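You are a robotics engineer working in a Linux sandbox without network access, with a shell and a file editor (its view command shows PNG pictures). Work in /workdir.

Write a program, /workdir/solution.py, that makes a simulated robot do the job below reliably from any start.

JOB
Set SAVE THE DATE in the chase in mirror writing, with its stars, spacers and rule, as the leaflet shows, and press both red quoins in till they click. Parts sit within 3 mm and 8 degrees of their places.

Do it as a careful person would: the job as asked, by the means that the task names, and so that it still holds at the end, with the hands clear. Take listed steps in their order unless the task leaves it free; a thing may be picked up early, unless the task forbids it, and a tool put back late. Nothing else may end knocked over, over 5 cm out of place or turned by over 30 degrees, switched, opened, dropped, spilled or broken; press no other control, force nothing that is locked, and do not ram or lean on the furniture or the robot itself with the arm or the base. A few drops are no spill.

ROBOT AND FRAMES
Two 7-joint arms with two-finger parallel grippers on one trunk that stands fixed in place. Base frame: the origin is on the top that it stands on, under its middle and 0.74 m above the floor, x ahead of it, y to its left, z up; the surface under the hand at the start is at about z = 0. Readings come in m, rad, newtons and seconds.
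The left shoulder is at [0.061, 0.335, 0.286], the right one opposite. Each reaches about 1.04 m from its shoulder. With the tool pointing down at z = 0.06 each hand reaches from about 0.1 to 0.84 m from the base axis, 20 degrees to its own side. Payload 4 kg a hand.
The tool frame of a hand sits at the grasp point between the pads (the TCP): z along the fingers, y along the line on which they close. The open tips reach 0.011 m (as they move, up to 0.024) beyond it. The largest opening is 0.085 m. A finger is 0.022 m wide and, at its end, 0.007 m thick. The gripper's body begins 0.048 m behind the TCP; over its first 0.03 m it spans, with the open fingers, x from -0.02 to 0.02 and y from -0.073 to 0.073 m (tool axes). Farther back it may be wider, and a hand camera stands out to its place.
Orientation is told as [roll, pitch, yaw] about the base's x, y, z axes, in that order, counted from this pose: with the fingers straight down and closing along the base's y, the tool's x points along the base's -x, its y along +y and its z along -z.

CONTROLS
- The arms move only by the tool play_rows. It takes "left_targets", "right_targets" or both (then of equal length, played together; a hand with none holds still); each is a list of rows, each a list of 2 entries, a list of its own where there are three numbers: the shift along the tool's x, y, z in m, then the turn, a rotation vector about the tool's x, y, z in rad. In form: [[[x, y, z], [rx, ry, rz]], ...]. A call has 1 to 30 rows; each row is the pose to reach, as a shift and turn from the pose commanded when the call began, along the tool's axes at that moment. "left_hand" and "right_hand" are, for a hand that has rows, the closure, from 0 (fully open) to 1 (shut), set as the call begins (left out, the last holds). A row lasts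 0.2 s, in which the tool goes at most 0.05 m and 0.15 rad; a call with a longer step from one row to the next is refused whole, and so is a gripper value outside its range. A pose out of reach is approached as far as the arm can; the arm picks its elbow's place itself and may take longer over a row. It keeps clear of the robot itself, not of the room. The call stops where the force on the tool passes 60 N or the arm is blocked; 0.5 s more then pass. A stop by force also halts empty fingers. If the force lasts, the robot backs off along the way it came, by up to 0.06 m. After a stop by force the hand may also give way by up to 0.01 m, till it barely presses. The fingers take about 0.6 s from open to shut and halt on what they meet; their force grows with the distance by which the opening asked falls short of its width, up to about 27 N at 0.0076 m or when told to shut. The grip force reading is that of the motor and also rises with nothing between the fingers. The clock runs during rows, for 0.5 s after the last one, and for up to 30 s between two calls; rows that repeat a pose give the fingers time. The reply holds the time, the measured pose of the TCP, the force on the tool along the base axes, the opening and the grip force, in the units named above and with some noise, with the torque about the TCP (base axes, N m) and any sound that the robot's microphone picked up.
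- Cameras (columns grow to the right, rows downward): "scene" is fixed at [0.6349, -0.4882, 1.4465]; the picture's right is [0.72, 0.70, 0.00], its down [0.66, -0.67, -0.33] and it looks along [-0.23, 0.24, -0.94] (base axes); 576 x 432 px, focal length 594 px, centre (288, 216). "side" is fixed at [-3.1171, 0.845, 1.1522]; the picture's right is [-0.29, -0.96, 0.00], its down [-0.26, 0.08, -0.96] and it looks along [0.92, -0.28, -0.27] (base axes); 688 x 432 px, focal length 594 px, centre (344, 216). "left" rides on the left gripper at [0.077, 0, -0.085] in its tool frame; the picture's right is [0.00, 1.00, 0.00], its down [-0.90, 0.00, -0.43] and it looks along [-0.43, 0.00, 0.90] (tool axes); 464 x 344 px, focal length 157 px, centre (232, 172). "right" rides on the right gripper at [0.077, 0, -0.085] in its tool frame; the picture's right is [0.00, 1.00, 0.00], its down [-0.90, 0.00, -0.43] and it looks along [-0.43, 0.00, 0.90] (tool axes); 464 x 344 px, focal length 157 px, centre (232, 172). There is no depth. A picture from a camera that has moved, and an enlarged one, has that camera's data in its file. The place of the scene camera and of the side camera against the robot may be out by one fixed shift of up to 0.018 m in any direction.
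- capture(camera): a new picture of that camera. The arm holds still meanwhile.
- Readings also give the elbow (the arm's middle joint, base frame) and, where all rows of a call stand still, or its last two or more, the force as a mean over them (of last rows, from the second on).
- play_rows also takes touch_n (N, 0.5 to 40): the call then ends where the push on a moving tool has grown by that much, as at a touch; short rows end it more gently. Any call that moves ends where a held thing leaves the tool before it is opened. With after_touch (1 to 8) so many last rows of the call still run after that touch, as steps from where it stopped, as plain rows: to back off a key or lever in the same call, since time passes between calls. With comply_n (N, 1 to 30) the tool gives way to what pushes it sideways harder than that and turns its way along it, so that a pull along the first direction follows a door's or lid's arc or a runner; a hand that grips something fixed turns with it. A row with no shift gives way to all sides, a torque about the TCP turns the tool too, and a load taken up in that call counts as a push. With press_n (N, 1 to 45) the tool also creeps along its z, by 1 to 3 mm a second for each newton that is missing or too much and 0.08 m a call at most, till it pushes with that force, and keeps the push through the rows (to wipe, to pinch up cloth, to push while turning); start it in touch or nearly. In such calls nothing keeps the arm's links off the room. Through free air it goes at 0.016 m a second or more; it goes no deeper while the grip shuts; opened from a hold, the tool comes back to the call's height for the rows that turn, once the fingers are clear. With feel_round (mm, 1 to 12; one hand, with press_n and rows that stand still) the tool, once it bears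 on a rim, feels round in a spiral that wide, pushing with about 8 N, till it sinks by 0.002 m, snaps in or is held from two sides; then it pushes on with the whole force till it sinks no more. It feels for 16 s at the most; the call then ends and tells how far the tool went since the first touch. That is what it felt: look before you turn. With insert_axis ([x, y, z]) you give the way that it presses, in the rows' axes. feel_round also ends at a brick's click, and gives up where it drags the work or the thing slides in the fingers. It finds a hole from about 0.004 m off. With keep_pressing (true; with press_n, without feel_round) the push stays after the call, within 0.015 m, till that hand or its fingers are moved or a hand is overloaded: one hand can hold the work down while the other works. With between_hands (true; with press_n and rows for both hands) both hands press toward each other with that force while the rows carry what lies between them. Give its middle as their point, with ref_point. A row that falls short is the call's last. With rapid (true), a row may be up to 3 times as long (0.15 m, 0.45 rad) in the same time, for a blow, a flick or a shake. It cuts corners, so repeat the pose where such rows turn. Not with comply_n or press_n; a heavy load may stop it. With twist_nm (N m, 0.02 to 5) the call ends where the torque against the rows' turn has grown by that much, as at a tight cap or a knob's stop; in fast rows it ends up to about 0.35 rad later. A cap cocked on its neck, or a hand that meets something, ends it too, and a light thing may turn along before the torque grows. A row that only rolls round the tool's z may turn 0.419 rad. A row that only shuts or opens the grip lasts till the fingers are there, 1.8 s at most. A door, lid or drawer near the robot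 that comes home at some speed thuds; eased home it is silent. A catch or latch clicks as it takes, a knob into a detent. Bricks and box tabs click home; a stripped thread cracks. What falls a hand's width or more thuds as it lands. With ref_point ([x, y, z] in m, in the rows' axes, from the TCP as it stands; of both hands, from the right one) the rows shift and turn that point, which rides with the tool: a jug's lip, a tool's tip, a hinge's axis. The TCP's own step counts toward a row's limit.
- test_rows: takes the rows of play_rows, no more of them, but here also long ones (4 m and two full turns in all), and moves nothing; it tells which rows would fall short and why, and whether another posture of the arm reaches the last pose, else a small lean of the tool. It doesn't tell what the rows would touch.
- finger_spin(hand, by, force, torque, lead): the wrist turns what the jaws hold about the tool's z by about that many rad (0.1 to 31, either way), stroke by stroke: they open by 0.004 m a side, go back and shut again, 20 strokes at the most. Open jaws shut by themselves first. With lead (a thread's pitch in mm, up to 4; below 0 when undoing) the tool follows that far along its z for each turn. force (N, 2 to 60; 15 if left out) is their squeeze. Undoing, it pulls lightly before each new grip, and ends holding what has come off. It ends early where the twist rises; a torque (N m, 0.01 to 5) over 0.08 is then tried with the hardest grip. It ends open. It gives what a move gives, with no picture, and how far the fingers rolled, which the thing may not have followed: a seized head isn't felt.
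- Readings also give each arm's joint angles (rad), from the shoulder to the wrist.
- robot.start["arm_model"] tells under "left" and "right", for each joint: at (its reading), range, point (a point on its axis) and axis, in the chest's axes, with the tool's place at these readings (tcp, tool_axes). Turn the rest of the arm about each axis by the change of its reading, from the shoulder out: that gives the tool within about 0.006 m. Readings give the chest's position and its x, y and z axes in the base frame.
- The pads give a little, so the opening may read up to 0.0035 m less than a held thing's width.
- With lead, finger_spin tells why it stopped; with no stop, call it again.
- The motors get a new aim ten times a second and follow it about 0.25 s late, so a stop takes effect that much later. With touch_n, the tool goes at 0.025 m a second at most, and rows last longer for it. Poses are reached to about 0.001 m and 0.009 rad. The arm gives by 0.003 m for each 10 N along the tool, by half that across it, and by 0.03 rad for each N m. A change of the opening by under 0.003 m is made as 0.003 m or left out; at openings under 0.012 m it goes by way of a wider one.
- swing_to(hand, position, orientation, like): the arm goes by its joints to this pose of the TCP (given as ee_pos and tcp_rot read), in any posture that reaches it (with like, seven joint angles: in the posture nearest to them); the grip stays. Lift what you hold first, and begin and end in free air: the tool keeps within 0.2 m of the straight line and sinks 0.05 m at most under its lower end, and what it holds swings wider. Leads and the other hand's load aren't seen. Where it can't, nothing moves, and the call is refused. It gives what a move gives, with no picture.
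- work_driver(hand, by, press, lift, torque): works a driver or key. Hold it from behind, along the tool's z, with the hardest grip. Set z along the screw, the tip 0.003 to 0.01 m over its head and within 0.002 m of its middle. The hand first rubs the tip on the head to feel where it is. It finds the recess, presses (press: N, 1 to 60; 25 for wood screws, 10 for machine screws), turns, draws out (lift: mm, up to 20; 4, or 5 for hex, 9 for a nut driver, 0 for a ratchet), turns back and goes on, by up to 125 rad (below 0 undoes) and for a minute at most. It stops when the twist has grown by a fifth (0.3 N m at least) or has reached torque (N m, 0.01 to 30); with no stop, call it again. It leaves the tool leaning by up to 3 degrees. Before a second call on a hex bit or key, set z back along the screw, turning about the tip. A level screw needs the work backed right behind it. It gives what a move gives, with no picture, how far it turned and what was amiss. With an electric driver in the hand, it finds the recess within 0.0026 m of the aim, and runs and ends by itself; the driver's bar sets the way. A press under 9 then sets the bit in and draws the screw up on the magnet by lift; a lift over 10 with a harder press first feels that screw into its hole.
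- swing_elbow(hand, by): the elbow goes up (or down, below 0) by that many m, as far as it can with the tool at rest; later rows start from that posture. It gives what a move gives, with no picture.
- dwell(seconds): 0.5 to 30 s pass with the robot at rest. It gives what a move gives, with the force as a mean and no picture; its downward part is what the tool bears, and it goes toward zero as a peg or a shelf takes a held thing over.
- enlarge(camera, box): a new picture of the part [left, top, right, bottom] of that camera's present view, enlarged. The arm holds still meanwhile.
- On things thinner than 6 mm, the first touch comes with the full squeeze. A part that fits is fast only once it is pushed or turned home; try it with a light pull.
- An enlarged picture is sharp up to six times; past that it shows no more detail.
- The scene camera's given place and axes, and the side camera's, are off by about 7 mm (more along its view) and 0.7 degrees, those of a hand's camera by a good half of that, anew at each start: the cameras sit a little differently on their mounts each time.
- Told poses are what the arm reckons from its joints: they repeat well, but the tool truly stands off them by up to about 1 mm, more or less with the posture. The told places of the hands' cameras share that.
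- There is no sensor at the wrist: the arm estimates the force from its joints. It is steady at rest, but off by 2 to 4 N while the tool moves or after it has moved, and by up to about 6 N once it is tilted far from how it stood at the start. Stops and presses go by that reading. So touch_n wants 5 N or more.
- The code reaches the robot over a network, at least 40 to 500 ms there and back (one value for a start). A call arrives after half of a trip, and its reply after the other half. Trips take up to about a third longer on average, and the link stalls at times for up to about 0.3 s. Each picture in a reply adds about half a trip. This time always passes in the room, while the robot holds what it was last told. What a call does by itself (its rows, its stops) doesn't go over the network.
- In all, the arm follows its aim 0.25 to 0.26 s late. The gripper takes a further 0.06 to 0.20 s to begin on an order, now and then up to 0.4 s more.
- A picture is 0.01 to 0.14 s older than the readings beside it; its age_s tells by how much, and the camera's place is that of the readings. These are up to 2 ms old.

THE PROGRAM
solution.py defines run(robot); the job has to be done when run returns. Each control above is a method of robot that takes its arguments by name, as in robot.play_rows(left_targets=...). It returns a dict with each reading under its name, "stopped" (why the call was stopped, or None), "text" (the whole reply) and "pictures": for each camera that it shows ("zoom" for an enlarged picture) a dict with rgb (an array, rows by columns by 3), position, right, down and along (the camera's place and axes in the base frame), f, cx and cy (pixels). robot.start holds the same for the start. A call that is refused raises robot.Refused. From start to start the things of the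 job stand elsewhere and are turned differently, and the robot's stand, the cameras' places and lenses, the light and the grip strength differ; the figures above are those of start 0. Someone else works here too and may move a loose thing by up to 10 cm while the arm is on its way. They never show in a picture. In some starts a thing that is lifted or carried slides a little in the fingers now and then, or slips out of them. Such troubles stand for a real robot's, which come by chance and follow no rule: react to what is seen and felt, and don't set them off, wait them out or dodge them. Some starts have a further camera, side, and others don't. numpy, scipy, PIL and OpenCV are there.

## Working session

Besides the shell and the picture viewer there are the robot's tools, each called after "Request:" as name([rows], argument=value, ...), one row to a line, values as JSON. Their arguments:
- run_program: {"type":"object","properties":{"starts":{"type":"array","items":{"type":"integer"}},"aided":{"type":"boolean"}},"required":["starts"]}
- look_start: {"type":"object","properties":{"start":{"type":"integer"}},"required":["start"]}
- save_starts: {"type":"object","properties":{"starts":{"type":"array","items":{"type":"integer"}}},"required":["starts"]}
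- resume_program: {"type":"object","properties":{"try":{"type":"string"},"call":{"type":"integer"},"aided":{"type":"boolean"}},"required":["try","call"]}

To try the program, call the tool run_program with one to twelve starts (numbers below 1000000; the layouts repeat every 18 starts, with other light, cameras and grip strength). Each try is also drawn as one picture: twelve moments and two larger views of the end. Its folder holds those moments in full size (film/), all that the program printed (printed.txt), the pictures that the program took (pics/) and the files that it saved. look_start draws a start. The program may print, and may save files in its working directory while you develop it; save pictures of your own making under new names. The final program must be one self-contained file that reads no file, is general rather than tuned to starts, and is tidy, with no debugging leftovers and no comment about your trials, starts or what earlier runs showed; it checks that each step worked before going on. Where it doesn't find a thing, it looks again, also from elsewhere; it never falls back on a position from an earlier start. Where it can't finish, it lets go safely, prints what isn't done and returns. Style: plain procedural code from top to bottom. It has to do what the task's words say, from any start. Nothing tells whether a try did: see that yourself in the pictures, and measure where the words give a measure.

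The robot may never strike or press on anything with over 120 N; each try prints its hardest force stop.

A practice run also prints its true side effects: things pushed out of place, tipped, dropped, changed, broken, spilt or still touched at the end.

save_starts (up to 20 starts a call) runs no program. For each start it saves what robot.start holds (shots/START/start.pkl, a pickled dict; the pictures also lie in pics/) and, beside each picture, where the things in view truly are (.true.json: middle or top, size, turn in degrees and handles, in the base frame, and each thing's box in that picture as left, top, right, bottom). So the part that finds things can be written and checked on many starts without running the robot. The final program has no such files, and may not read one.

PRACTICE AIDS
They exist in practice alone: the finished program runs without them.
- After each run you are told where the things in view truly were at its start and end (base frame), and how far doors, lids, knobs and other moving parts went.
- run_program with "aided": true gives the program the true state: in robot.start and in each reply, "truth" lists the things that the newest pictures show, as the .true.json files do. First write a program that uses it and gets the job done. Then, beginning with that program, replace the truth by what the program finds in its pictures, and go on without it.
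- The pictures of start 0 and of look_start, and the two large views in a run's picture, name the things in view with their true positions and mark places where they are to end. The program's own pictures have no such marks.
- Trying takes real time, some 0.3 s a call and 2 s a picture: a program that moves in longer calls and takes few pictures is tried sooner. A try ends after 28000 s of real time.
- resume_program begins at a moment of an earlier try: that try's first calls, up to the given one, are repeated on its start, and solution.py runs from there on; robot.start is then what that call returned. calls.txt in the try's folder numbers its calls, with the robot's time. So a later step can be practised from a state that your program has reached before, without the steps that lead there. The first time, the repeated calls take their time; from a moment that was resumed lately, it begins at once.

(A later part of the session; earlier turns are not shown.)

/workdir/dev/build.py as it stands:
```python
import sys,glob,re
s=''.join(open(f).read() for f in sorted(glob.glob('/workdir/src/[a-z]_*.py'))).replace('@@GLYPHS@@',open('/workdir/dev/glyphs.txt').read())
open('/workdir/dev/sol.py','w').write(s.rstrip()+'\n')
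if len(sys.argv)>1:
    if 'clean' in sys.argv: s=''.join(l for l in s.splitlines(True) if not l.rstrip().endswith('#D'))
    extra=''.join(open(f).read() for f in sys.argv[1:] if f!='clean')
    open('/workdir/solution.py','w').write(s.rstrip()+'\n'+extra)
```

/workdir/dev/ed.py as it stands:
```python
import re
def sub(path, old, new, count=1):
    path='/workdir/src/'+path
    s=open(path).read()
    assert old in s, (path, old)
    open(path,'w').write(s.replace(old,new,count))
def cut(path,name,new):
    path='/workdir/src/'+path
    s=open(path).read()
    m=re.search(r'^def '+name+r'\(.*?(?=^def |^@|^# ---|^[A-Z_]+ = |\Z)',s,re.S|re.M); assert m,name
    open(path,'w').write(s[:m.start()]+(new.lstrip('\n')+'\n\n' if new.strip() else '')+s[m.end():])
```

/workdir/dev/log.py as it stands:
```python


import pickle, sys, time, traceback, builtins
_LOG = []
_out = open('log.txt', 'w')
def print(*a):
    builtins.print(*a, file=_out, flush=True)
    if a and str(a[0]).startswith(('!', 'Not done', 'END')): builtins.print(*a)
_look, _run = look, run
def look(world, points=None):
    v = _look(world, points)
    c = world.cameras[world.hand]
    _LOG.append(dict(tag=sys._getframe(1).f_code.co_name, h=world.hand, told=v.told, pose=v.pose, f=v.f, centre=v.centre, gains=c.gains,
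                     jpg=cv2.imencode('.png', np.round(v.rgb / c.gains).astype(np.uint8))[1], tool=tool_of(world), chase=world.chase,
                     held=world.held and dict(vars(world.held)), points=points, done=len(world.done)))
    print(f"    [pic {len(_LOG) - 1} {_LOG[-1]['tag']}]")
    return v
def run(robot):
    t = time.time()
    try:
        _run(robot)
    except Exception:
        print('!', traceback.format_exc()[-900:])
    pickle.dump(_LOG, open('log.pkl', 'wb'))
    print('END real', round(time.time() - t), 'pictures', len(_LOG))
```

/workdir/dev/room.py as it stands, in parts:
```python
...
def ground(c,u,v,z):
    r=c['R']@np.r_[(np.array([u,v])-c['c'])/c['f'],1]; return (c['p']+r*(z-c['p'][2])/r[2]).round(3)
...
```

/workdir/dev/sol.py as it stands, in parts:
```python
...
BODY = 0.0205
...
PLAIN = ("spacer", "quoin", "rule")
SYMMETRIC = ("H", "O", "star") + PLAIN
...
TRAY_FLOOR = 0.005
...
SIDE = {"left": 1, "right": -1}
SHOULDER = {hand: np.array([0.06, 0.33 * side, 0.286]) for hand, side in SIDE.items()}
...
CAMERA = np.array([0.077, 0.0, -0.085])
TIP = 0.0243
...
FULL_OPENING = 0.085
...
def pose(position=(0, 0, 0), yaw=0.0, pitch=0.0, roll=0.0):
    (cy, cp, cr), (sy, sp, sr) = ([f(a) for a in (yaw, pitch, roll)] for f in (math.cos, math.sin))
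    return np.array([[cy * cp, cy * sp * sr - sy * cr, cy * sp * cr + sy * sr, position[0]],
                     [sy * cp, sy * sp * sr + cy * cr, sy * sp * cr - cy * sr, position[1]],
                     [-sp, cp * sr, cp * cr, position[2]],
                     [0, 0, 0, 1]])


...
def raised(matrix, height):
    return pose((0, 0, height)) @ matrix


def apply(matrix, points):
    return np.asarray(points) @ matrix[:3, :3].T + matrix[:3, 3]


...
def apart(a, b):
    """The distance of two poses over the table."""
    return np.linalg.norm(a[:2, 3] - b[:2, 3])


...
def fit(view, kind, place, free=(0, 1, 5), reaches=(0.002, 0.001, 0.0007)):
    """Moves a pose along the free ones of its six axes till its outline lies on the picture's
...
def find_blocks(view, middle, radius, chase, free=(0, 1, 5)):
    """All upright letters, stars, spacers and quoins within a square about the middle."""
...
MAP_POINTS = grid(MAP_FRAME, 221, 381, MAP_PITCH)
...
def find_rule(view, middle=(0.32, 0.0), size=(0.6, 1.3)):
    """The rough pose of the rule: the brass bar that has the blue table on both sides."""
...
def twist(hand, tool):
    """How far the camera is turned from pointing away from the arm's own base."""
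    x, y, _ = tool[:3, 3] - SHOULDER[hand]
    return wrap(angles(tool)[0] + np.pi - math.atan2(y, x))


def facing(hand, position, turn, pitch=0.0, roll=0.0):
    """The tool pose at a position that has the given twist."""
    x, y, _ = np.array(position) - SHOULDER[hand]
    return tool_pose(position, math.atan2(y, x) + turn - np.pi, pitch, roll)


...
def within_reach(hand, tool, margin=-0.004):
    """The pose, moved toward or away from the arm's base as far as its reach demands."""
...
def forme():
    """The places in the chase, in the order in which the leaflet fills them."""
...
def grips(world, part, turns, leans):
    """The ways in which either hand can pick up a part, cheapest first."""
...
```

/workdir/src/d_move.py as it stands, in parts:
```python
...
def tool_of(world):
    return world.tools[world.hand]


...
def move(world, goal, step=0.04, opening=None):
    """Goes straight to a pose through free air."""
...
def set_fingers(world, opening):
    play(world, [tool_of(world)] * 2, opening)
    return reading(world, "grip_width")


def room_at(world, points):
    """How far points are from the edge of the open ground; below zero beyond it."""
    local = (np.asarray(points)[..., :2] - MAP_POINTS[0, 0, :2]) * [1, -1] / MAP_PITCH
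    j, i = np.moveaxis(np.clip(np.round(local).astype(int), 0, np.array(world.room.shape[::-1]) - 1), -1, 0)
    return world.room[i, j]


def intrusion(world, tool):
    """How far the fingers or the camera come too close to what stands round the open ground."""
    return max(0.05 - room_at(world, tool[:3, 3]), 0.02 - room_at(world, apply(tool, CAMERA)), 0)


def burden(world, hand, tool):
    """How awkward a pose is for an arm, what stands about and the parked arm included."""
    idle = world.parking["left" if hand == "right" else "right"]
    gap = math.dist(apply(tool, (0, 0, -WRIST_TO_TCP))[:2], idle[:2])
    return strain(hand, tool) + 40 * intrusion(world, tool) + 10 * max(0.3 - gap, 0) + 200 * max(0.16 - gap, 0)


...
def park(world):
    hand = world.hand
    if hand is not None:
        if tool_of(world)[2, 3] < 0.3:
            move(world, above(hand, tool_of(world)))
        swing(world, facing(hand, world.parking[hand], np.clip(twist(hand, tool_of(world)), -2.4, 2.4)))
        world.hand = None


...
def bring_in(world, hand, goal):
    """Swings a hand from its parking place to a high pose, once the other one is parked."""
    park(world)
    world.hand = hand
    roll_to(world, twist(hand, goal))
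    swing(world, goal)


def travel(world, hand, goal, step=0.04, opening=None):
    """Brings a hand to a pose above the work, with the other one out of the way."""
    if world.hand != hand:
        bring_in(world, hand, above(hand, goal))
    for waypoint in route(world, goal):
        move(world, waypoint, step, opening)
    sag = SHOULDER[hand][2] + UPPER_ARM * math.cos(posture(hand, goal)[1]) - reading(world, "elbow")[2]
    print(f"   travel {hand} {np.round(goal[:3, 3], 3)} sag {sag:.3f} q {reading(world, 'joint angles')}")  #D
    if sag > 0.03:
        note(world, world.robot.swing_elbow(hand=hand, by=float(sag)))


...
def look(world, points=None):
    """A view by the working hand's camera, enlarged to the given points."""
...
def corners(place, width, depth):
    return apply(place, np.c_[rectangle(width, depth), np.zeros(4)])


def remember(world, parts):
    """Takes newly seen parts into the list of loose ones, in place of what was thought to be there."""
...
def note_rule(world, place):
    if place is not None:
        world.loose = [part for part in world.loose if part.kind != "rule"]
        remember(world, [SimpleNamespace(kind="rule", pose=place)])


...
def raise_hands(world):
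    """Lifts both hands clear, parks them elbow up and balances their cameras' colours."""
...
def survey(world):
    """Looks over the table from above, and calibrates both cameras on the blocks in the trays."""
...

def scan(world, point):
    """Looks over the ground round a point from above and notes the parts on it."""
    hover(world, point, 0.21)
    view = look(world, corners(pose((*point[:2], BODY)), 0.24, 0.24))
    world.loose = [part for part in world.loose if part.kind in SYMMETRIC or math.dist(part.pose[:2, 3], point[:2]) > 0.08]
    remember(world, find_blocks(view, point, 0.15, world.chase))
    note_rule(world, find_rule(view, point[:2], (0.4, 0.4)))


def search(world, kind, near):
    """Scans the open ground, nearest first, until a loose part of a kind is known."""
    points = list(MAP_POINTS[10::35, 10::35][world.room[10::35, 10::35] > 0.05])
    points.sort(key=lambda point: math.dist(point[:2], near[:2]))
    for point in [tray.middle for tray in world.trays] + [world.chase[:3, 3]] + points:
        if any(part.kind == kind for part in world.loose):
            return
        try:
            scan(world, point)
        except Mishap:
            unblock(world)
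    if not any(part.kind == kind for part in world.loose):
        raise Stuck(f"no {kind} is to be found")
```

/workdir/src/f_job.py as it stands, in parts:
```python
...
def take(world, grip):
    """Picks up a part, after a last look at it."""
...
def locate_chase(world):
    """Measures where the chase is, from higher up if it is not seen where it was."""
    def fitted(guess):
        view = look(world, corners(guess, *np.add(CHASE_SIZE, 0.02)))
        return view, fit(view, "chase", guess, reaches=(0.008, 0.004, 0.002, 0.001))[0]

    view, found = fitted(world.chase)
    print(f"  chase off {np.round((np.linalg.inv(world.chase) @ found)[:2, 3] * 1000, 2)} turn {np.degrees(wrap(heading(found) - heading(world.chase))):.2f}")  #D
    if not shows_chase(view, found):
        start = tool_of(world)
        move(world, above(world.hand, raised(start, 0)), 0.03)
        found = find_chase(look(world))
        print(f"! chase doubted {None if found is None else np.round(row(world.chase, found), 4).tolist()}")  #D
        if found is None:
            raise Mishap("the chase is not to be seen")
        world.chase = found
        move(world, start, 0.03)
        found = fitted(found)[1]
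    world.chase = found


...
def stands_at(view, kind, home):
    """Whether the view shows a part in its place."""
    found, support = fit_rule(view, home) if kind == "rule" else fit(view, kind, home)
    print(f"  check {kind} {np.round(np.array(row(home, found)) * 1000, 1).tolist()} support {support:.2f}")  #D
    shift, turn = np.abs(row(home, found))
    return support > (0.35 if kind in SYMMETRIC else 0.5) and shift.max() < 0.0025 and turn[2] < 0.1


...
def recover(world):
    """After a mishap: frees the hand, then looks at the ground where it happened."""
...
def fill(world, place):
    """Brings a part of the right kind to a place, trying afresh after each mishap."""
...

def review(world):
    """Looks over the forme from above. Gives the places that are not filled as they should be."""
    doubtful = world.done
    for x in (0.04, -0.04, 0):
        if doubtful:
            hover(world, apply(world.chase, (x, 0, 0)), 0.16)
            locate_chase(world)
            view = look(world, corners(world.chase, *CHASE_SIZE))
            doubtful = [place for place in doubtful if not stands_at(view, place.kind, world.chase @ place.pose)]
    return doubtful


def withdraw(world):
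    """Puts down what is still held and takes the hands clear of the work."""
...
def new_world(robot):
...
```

View /workdir/v/a.png

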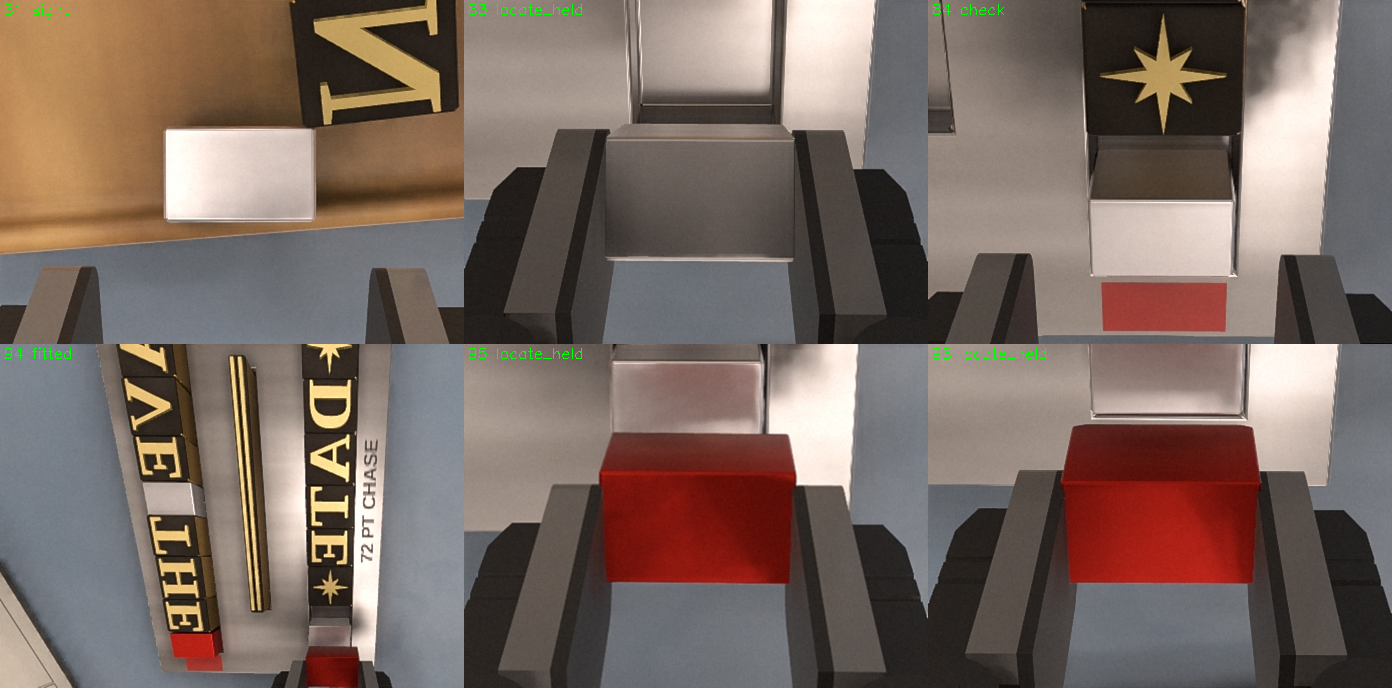

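```bash
cd /workdir && python3 - <<'E'
import sys; sys.path.insert(0,'dev')
from ed import *
cut('d_move.py','intrusion','''
def intrusion(world, tool):
    """How far the hand, its camera or the wrist come too close to what stands round the open ground."""
    points = apply(tool, [(0, 0, 0), (0, -0.07, -0.06), (0, 0.07, -0.06), CAMERA, (0, 0, -0.15), (0, 0, -0.3)])
    return max(*[0.05, 0.0, 0.0, 0.025, 0.055, 0.055] - room_at(world, points), 0)
''')
cut('d_move.py','above','''
def above(world, hand, tool):
    """A high pose near another one, from which the arm can swing clear of everything."""
    turn = np.clip(twist(hand, tool), -2.4, 2.4)
    for x, y in np.linspace(tool[:2, 3], (0.36, 0.08 * SIDE[hand]), 13):
        high = facing(hand, (x, y, 0.32), turn)
        if 0.32 < math.dist((x, y), SHOULDER[hand][:2]) < 0.52 and SIDE[hand] * y > -0.06 and room_at(world, (x, y)) > 0.14:
            break
    return high
''')
sub('d_move.py','move(world, above(hand, tool_of(world)))','move(world, above(world, hand, tool_of(world)))')
sub('d_move.py','bring_in(world, hand, above(hand, goal))','bring_in(world, hand, above(world, hand, goal))')
sub('f_job.py','above(world.hand, raised(start, 0))','above(world, world.hand, start)')
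cut('d_move.py','hover','''
def vantage(world, hand, wanted):
    """The pose nearest to a wanted one from which a hand can safely look, and how poor it is."""
    options = []
    for share in (0, 0.15, 0.3):
        inward = pose([*share * (np.array([0.33, 0.1 * SIDE[hand]]) - wanted[:2, 3]), 0])
        tool = within_reach(hand, inward @ wanted, 0.02)
        options.append((burden(world, hand, tool) + 200 * intrusion(world, tool) + 30 * apart(tool, wanted), tool))
    return min(options, key=lambda option: option[0])


def look_from(world, plans, points):
    """Views of some points from the cheapest of several plans, each a hand and its wanted poses."""
    def cost(plan):
        hand, tools = plan
        change = 0.5 * (hand != world.hand) + 0.15 * abs(twist(hand, tools[0]) - twist(hand, world.tools[hand]))
        return np.mean([min(vantage(world, hand, tool)[0], 20) for tool in tools]) + change

    hand, tools = min(plans, key=cost)
    views = []
    for poorness, tool in (vantage(world, hand, tool) for tool in tools):
        if poorness < 10:
            travel(world, hand, tool, opening=FULL_OPENING)
            views.append(look(world, points))
    return views


def look_down(world, point, height, size):
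    """A view of a square of ground from straight above, in a list that is empty if it is out of reach."""
    plans = [(hand, [facing(hand, (*point[:2], height), turn) @ pose((-0.3 * height, 0, 0))])
             for hand, turn in product(SIDE, np.linspace(-2.4, 2.4, 13))]
    return look_from(world, plans, corners(pose((*point[:2], BODY)), size, size))


def look_round(world, point, height, size):
    """Views of a square of ground from four sides."""
    plans = [(hand, [facing(hand, (*point[:2], height), turn + sense * more) @ pose((-0.055, 0.85 * side * height, 0))
                     for more, side in ((-0.8, 1), (-0.8, -1), (0.8, -1), (0.8, 1))])
             for hand, turn, sense in product(SIDE, np.linspace(-1.8, 1.8, 7), (-1, 1))]
    return look_from(world, plans, corners(pose((*point[:2], BODY)), size, size))
''')
cut('d_move.py','scan','''
def scan(world, point):
    """Looks over the ground round a point from above and notes the upright parts on it."""
    for view in look_down(world, point, 0.21, 0.24):
        world.loose = [part for part in world.loose
                       if part.kind in SYMMETRIC or math.dist(part.pose[:2, 3], point[:2]) > 0.08]
        remember(world, find_blocks(view, point, 0.15, world.chase))
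        note_rule(world, find_rule(view, point[:2], (0.4, 0.4)))
''')
sub('d_move.py','world.room[10::35, 10::35] > 0.05]','world.room[10::35, 10::35] > 0.07]')
cut('f_job.py','review','''
def review(world):
    """Looks over the forme from above. Gives the places that are not filled as they should be."""
    doubtful = world.done
    for x in (0.04, -0.04, 0):
        for view in look_down(world, apply(world.chase, (x, 0, 0)), 0.15, 0.21) if doubtful else []:
            chase = fit(view, "chase", world.chase, reaches=(0.004, 0.002, 0.001))[0]
            doubtful = [place for place in doubtful if not stands_at(view, place.kind, chase @ place.pose)]
    return doubtful
''')
E
cat > dev/x_drop.py <<'E'

def _run(robot):
    world = new_world(robot)
    raise_hands(world)
    survey(world)
    rng = np.random.default_rng(int(abs(world.chase[0, 3]) * 1e5))
    for place in forme()[:4]:
        fill(world, place)
    data, used = [], []
    first = [p for p in world.loose if p.kind in PLAIN]; rest = [p for p in world.loose if p.kind not in PLAIN]
    rng.shuffle(first); rng.shuffle(rest)
    for part in [x for pair in zip(first[:4] + rest[:1], rest[1:]) for x in pair]:
        try:
            if all(part is not p for p in world.loose):
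                near = [p for p in world.loose if p.kind == part.kind and apart(p.pose, part.pose) < 0.02]
                if not near: continue
                part = near[0]
            if any(math.dist(u[:2], part.pose[:2, 3]) < 0.05 for u in used): continue
            grip = grips(world, part, (0, np.pi), [0.0])[0]
            take(world, grip)
            for _ in range(3000):
                mode = rng.choice(['block', 'rim', 'chase', 'any'], p=[0.3, 0.2, 0.35, 0.15])
                if mode == 'block': p = rng.choice(world.loose).pose[:3, 3] + rng.normal(0, 0.012, 3)
                elif mode == 'chase': p = apply(world.chase, rng.uniform(-1, 1, 3) * [0.11, 0.075, 0])
                elif mode == 'rim':
                    c = MAP_POINTS[np.abs(world.floors[TRAY_FLOOR] + 0.004) < 0.003]; p = c[rng.integers(len(c))]
                else: p = np.array([rng.uniform(0.15, 0.5), rng.uniform(-0.4, 0.4), 0])
                lean = rng.choice([0, 0, rng.uniform(-0.45, 0.8)])
                tool = facing(world.hand, (p[0], p[1], 0.06), rng.uniform(-2, 2), lean) @ pose((0, 0, -TIP))
                if part.kind == 'rule': tool = raised(facing(world.hand, (p[0], p[1], 0.085), rng.uniform(-2, 2), 0, rng.uniform(-0.4, 0.4)), 0)
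                if burden(world, world.hand, tool) < 0.3 and room_at(world, p) > 0.1 and all(math.dist(u[:2], p[:2]) > 0.09 for u in used): break
            else:
                recover(world); continue
            travel(world, world.hand, tool, 0.03)
            set_fingers(world, 0.05); world.held = None
            used.append(p)
            guess = p + rng.normal(0, 0.012, 3)
            move(world, raised(tool_of(world), 0.04))
            n = len(_LOG)
            scan(world, guess)
            look_round(world, guess, *((0.19, 0.25) if part.kind == 'rule' else (0.12, 0.15)))
            truth = robot.capture(camera=world.hand).get('truth')
            data.append(dict(kind=part.kind, guess=guess, mode=mode, pics=list(range(n, len(_LOG))), truth=truth, loose=[(q.kind, q.pose) for q in world.loose],
                             done=[(q.kind, q.pose) for q in world.done], chase=world.chase))
            pickle.dump((data, world.room, world.floors, [(t.middle, t.area) for t in world.trays]), open('drops.pkl', 'wb'))
        except (Mishap, IndexError) as m:
            print('! x', m)
            with suppress(Mishap): recover(world)
    withdraw(world)
E
python3 dev/build.py dev/log.py dev/x_drop.py
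```

```text
(no output)
```

Request:
run_program(starts=[19,22,24,27,30,35], aided=true)

```text
start 19: the program ran to its end; ended at 570 s after 280 calls; force stops 0; side effects: none; picture: runs/016_start19/film.png
truly, at the start (base frame, m): type chase middle [0.327, -0.04, 0.009], turned -169.0 degrees; letter s block middle [0.404, -0.248, 0.017], turned -90.0 degrees; letter a block middle [0.26, 0.252, 0.017], turned -68.0 degrees; letter v block middle [0.402, 0.229, 0.017], turned -78.0 degrees; letter e block middle [0.387, 0.285, 0.017], turned -74.0 degrees; spacer block middle [0.337, -0.191, 0.015], turned -80.0 degrees; letter t block middle [0.404, -0.306, 0.017], turned -95.0 degrees; letter h block middle [0.405, -0.364, 0.017], turned -89.0 degrees; letter e block middle [0.47, -0.305, 0.017], turned -90.0 degrees; spacer block middle [0.338, 0.213, 0.015], turned -76.0 degrees; star block middle [0.309, 0.325, 0.017], turned -70.0 degrees; letter d block middle [0.469, -0.189, 0.017], turned -98.0 degrees; letter a block middle [0.323, 0.269, 0.017], turned -81.0 degrees; letter t block middle [0.339, -0.365, 0.017], turned -83.0 degrees; letter e block middle [0.289, 0.14, 0.017], turned -82.0 degrees; star block middle [0.403, -0.19, 0.017], turned -81.0 degrees
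truly, at the end (base frame, m): type chase middle [0.327, -0.04, 0.009], turned -169.0 degrees; letter s block middle [0.254, -0.095, 0.02], turned -169.0 degrees; letter a block middle [0.39, -0.018, 0.03], turned -97.0 degrees; letter v block middle [0.295, -0.088, 0.02], turned -169.0 degrees; letter e block middle [0.317, -0.084, 0.02], turned -169.0 degrees; spacer block middle [0.337, -0.191, 0.015], turned -80.0 degrees; letter t block middle [0.404, -0.306, 0.017], turned -95.0 degrees; letter h block middle [0.367, -0.359, 0.017], turned -156.0 degrees; letter e block middle [0.47, -0.305, 0.017], turned -90.0 degrees; spacer block middle [0.337, -0.241, 0.015], turned -140.0 degrees; star block middle [0.309, 0.325, 0.017], turned -70.0 degrees; letter d block middle [0.469, -0.189, 0.017], turned -98.0 degrees; letter a block middle [0.273, -0.092, 0.02], turned -169.0 degrees; letter t block middle [0.339, -0.365, 0.017], turned -83.0 degrees; letter e block middle [0.289, 0.139, 0.017], turned -82.0 degrees; star block middle [0.266, -0.192, 0.012], turned 38.0 degrees
! mishap at 88.8: the S is not where it was
END real 559 pictures 81

start 22: the program ran to its end; ended at 414 s after 236 calls; force stops 0; side effects: none; picture: runs/016_start22/film.png
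truly, at the start (base frame, m): type chase middle [0.311, -0.033, 0.009], turned -55.0 degrees; letter s block middle [0.301, -0.291, 0.017], turned -81.0 degrees; letter a block middle [0.313, 0.316, 0.017], turned -95.0 degrees; letter v block middle [0.429, 0.23, 0.017], turned -105.0 degrees; letter e block middle [0.441, 0.287, 0.017], turned -102.0 degrees; spacer block middle [0.226, -0.244, 0.015], turned -72.0 degrees; letter t block middle [0.31, -0.348, 0.017], turned -87.0 degrees; letter h block middle [0.319, -0.405, 0.017], turned -80.0 degrees; letter e block middle [0.375, -0.337, 0.017], turned -82.0 degrees; spacer block middle [0.364, 0.244, 0.015], turned -104.0 degrees; star block middle [0.39, 0.358, 0.017], turned -98.0 degrees; letter d block middle [0.356, -0.223, 0.017], turned -89.0 degrees; letter a block middle [0.377, 0.301, 0.017], turned -108.0 degrees; letter t block middle [0.254, -0.416, 0.017], turned -74.0 degrees; letter e block middle [0.287, 0.202, 0.017], turned -109.0 degrees; star block middle [0.291, -0.234, 0.017], turned -72.0 degrees
truly, at the end (base frame, m): type chase middle [0.311, -0.033, 0.009], turned -55.0 degrees; letter s block middle [0.393, -0.075, 0.02], turned -55.0 degrees; letter a block middle [0.313, 0.316, 0.017], turned -95.0 degrees; letter v block middle [0.368, -0.041, 0.02], turned -55.0 degrees; letter e block middle [0.441, 0.287, 0.017], turned -102.0 degrees; spacer block middle [0.226, -0.244, 0.015], turned -72.0 degrees; letter t block middle [0.345, 0.162, 0.021], turned -39.0 degrees; letter h block middle [0.313, -0.144, 0.03], turned -10.0 degrees; letter e block middle [0.359, -0.088, 0.028], turned -50.0 degrees; spacer block middle [0.364, 0.244, 0.015], turned -104.0 degrees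; star block middle [0.39, 0.358, 0.017], turned -98.0 degrees; letter d block middle [0.356, -0.223, 0.017], turned -89.0 degrees; letter a block middle [0.381, -0.06, 0.02], turned -55.0 degrees; letter t block middle [0.254, -0.416, 0.017], turned -74.0 degrees; letter e block middle [0.355, -0.024, 0.02], turned -55.0 degrees; star block middle [0.311, -0.445, 0.023], turned -112.0 degrees
! x list index out of range
! x list index out of range
END real 465 pictures 69

start 24: the program ran to its end; ended at 416 s after 215 calls; force stops 0; side effects: type is still touched; picture: runs/016_start24/film.png
truly, at the start (base frame, m): type chase middle [0.352, 0.082, 0.009], turned -89.0 degrees; letter s block middle [0.406, -0.172, 0.017], turned -98.0 degrees; letter a block middle [0.277, 0.389, 0.017], turned -72.0 degrees; letter v block middle [0.417, 0.356, 0.017], turned -82.0 degrees; letter e block middle [0.407, 0.413, 0.017], turned -78.0 degrees; spacer block middle [0.348, -0.105, 0.015], turned -89.0 degrees; letter t block middle [0.398, -0.229, 0.017], turned -104.0 degrees; letter h block middle [0.39, -0.286, 0.017], turned -97.0 degrees; letter e block middle [0.463, -0.238, 0.017], turned -99.0 degrees; spacer block middle [0.353, 0.344, 0.015], turned -80.0 degrees; star block middle [0.331, 0.458, 0.017], turned -74.0 degrees; letter d block middle [0.479, -0.123, 0.017], turned -106.0 degrees; letter a block middle [0.342, 0.401, 0.017], turned -85.0 degrees; letter t block middle [0.324, -0.277, 0.017], turned -91.0 degrees; letter e block middle [0.299, 0.275, 0.017], turned -86.0 degrees; star block middle [0.413, -0.114, 0.017], turned -90.0 degrees
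truly, at the end (base frame, m): type chase middle [0.352, 0.082, 0.009], turned -89.0 degrees; letter s block middle [0.395, 0.001, 0.02], turned -89.0 degrees; letter a block middle [0.394, 0.024, 0.045], turned -89.0 degrees; letter v block middle [0.417, 0.356, 0.017], turned -82.0 degrees; letter e block middle [0.407, 0.413, 0.017], turned -78.0 degrees; spacer block middle [0.348, -0.105, 0.015], turned -89.0 degrees; letter t block middle [0.398, -0.229, 0.017], turned -104.0 degrees; letter h block middle [0.39, -0.286, 0.017], turned -97.0 degrees; letter e block middle [0.463, -0.238, 0.017], turned -99.0 degrees; spacer block middle [0.353, 0.344, 0.015], turned -80.0 degrees; star block middle [0.331, 0.458, 0.017], turned -74.0 degrees; letter d block middle [0.479, -0.123, 0.017], turned -106.0 degrees; letter a block middle [0.396, 0.037, 0.021], turned -89.0 degrees; letter t block middle [0.324, -0.277, 0.017], turned -91.0 degrees; letter e block middle [0.299, 0.275, 0.017], turned -86.0 degrees; star block middle [0.413, -0.114, 0.017], turned -90.0 degrees
! mishap at 83.5: stopped in row 4 (right hand): the held thing left the tool; the commanded pose is now the measured one
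! mishap at 128.6: stopped in row 14 (left hand): the held thing left the tool; the commanded pose is now the measured one
! mishap at 145.3: something is in the way of the A
! mishap at 166.5: something is in the way of the A
! mishap at 199.2: something is in the way of the A
! mishap at 227.9: something is in the way of the A
! mishap at 265.4: something is in the way of the A
! mishap at 304.9: something is in the way of the A
! mishap at 342.1: something is in the way of the A
! mishap at 379.1: something is in the way of the A
! mishap at 416.1: something is in the way of the A
! Traceback (most recent call last):
  File "solution.py", line 1452, in run
    _run(robot)
    ~~~~^^^^^^^
  File "solution.py", line 1464, in _run
    fill(world, place)
    ~~~~^^^^^^^^^^^^^^
  File "solution.py", line 1378, in fill
    raise Stuck(f"the {place.kind} cannot be set")
<run_path>.Stuck: the A cannot be set

END real 503 pictures 50

start 27: the program ran to its end; ended at 457 s after 270 calls; force stops 0; side effects: none; picture: runs/016_start27/film.png
truly, at the start (base frame, m): type chase middle [0.273, -0.028, 0.009], turned 81.0 degrees; letter s block middle [0.267, -0.295, 0.017], turned -70.0 degrees; letter a block middle [0.319, 0.279, 0.017], turned -84.0 degrees; letter v block middle [0.449, 0.218, 0.017], turned -94.0 degrees; letter e block middle [0.451, 0.276, 0.017], turned -90.0 degrees; spacer block middle [0.185, -0.264, 0.015], turned -60.0 degrees; letter t block middle [0.288, -0.349, 0.017], turned -75.0 degrees; letter h block middle [0.308, -0.403, 0.017], turned -69.0 degrees; letter e block middle [0.349, -0.326, 0.017], turned -70.0 degrees; spacer block middle [0.383, 0.22, 0.015], turned -93.0 degrees; star block middle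 [0.386, 0.336, 0.017], turned -87.0 degrees; letter d block middle [0.308, -0.217, 0.017], turned -78.0 degrees; letter a block middle [0.385, 0.278, 0.017], turned -97.0 degrees; letter t block middle [0.246, -0.427, 0.017], turned -63.0 degrees; letter e block middle [0.316, 0.163, 0.017], turned -98.0 degrees; star block middle [0.246, -0.241, 0.017], turned -61.0 degrees
truly, at the end (base frame, m): type chase middle [0.273, -0.028, 0.009], turned 81.0 degrees; letter s block middle [0.244, 0.06, 0.02], turned 81.0 degrees; letter a block middle [0.319, 0.279, 0.017], turned -84.0 degrees; letter v block middle [0.238, 0.018, 0.02], turned 81.0 degrees; letter e block middle [0.234, -0.004, 0.02], turned 81.0 degrees; spacer block middle [0.493, 0.359, 0.021], turned -64.0 degrees; letter t block middle [0.288, -0.349, 0.017], turned -75.0 degrees; letter h block middle [0.295, -0.245, 0.018], turned 25.0 degrees; letter e block middle [0.322, 0.143, 0.017], turned 89.0 degrees; spacer block middle [0.318, 0.281, 0.039], turned -37.0 degrees; star block middle [0.406, -0.193, 0.011], turned -65.0 degrees; letter d block middle [0.308, -0.217, 0.017], turned -78.0 degrees; letter a block middle [0.241, 0.041, 0.02], turned 81.0 degrees; letter t block middle [0.246, -0.427, 0.017], turned -63.0 degrees; letter e block middle [0.316, 0.167, 0.017], turned -100.0 degrees; star block middle [0.246, -0.241, 0.017], turned -61.0 degrees
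! x list index out of range
! x list index out of range
END real 526 pictures 75

start 30: the program ran to its end; ended at 423 s after 260 calls; force stops 0; side effects: none; picture: runs/016_start30/film.png
truly, at the start (base frame, m): type chase middle [0.328, 0.023, 0.009], turned -97.0 degrees; letter s block middle [0.275, -0.23, 0.017], turned -78.0 degrees; letter a block middle [0.216, 0.342, 0.017], turned -72.0 degrees; letter v block middle [0.356, 0.31, 0.017], turned -82.0 degrees; letter e block middle [0.345, 0.367, 0.017], turned -78.0 degrees; spacer block middle [0.198, -0.187, 0.015], turned -69.0 degrees; letter t block middle [0.287, -0.287, 0.017], turned -84.0 degrees; letter h block middle [0.299, -0.343, 0.017], turned -77.0 degrees; letter e block middle [0.352, -0.273, 0.017], turned -79.0 degrees; spacer block middle [0.291, 0.298, 0.015], turned -80.0 degrees; star block middle [0.27, 0.412, 0.017], turned -74.0 degrees; letter d block middle [0.327, -0.159, 0.017], turned -86.0 degrees; letter a block middle [0.28, 0.355, 0.017], turned -85.0 degrees; letter t block middle [0.235, -0.357, 0.017], turned -71.0 degrees; letter e block middle [0.238, 0.228, 0.017], turned -85.0 degrees; star block middle [0.263, -0.173, 0.017], turned -69.0 degrees
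truly, at the end (base frame, m): type chase middle [0.328, 0.023, 0.009], turned -97.0 degrees; letter s block middle [0.36, -0.063, 0.02], turned -97.0 degrees; letter a block middle [0.362, -0.044, 0.02], turned -97.0 degrees; letter v block middle [0.365, -0.021, 0.02], turned -97.0 degrees; letter e block middle [0.367, 0.0, 0.02], turned -97.0 degrees; spacer block middle [0.353, 0.231, 0.015], turned -63.0 degrees; letter t block middle [0.287, -0.287, 0.017], turned -84.0 degrees; letter h block middle [0.34, -0.104, 0.019], turned 137.0 degrees; letter e block middle [0.352, -0.273, 0.017], turned -79.0 degrees; spacer block middle [0.291, 0.298, 0.015], turned -80.0 degrees; star block middle [0.27, 0.411, 0.017], turned -74.0 degrees; letter d block middle [0.327, -0.159, 0.017], turned -86.0 degrees; letter a block middle [0.28, 0.355, 0.017], turned -85.0 degrees; letter t block middle [0.236, -0.359, 0.017], turned -66.0 degrees; letter e block middle [0.238, 0.228, 0.017], turned -85.0 degrees; star block middle [0.262, -0.173, 0.017], turned -69.0 degrees
! x list index out of range
! x list index out of range
END real 484 pictures 75

start 35: the program ran to its end; ended at 490 s after 272 calls; force stops 0; side effects: none; picture: runs/016_start35/film.png
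truly, at the start (base frame, m): type chase middle [0.361, -0.03, 0.009], turned -101.0 degrees; letter s block middle [0.351, -0.308, 0.017], turned -102.0 degrees; letter a block middle [0.239, 0.301, 0.017], turned -85.0 degrees; letter v block middle [0.368, 0.238, 0.017], turned -95.0 degrees; letter e block middle [0.371, 0.296, 0.017], turned -91.0 degrees; spacer block middle [0.297, -0.238, 0.015], turned -92.0 degrees; letter t block middle [0.339, -0.365, 0.017], turned -108.0 degrees; letter h block middle [0.327, -0.422, 0.017], turned -101.0 degrees; letter e block middle [0.404, -0.378, 0.017], turned -102.0 degrees; spacer block middle [0.302, 0.241, 0.015], turned -94.0 degrees; star block middle [0.307, 0.356, 0.017], turned -88.0 degrees; letter d block middle [0.427, -0.265, 0.017], turned -110.0 degrees; letter a block middle [0.305, 0.299, 0.017], turned -98.0 degrees; letter t block middle [0.263, -0.409, 0.017], turned -95.0 degrees; letter e block middle [0.234, 0.185, 0.017], turned -99.0 degrees; star block middle [0.362, -0.252, 0.017], turned -93.0 degrees
truly, at the end (base frame, m): type chase middle [0.361, -0.03, 0.009], turned -101.0 degrees; letter s block middle [0.386, -0.118, 0.02], turned -101.0 degrees; letter a block middle [0.273, 0.353, 0.018], turned -118.0 degrees; letter v block middle [0.395, -0.077, 0.02], turned -101.0 degrees; letter e block middle [0.398, -0.056, 0.02], turned -101.0 degrees; spacer block middle [0.291, -0.234, 0.015], turned -91.0 degrees; letter t block middle [0.233, 0.185, 0.04], turned -127.0 degrees; letter h block middle [0.327, -0.422, 0.017], turned -101.0 degrees; letter e block middle [0.404, -0.378, 0.017], turned -102.0 degrees; spacer block middle [0.4, -0.032, 0.02], turned 167.0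 degrees; star block middle [0.307, 0.357, 0.017], turned -88.0 degrees; letter d block middle [0.333, 0.065, 0.03], turned 151.0 degrees; letter a block middle [0.39, -0.099, 0.02], turned -101.0 degrees; letter t block middle [0.263, -0.409, 0.017], turned -95.0 degrees; star block middle [0.362, -0.252, 0.017], turned -93.0 degrees; spacer block middle [0.236, 0.243, 0.015], turned -98.0 degrees
! mishap at 148.2: stopped in row 4 (left hand): the held thing left the tool; the commanded pose is now the measured one
! x stopped in row 4 (right hand): the held thing left the tool; the commanded pose is now the measured one
END real 505 pictures 77
```

```bash
cd /workdir; ls; wc -l src/*.py dev/*.py; ls runs | tail -30
```

```text
dev
pics
runs
shots
solution.py
src
start0
v
   128 src/a_head.py
   365 src/b_see.py
    76 src/c_reach.py
   391 src/d_move.py
   127 src/e_plan.py
   317 src/f_job.py
    47 dev/ba1.py
    43 dev/ba2.py
    46 dev/base.py
     7 dev/build.py
    26 dev/col.py
    11 dev/ed.py
    21 dev/geo.py
    42 dev/glyph.py
    25 dev/log.py
    38 dev/m1.py
    32 dev/m2.py
    23 dev/m3.py
    11 dev/ml.py
     8 dev/mont.py
    19 dev/outl.py
    17 dev/plans.py
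    17 dev/reach.py
    21 dev/room.py
  1431 dev/sol.py
    12 dev/t1.py
    13 dev/t10.py
    13 dev/t2.py
    20 dev/t3.py
    22 dev/t4.py
    36 dev/t5.py
    11 dev/t6.py
    18 dev/t7.py
    23 dev/t8.py
    11 dev/t9.py
    17 dev/vw.py
    49 dev/x_drop.py
    19 dev/x_q1.py
  3553 total
010_start1
010_start10
011_start1
011_start10
011_start5
011_start8
012_start10
013_start10
014_start0
014_start11
014_start2
014_start3
014_start4
014_start6
014_start7
014_start9
015_start0
015_start12
015_start13
015_start14
015_start15
015_start16
015_start17
015_start9
016_start19
016_start22
016_start24
016_start27
016_start30
016_start35
```

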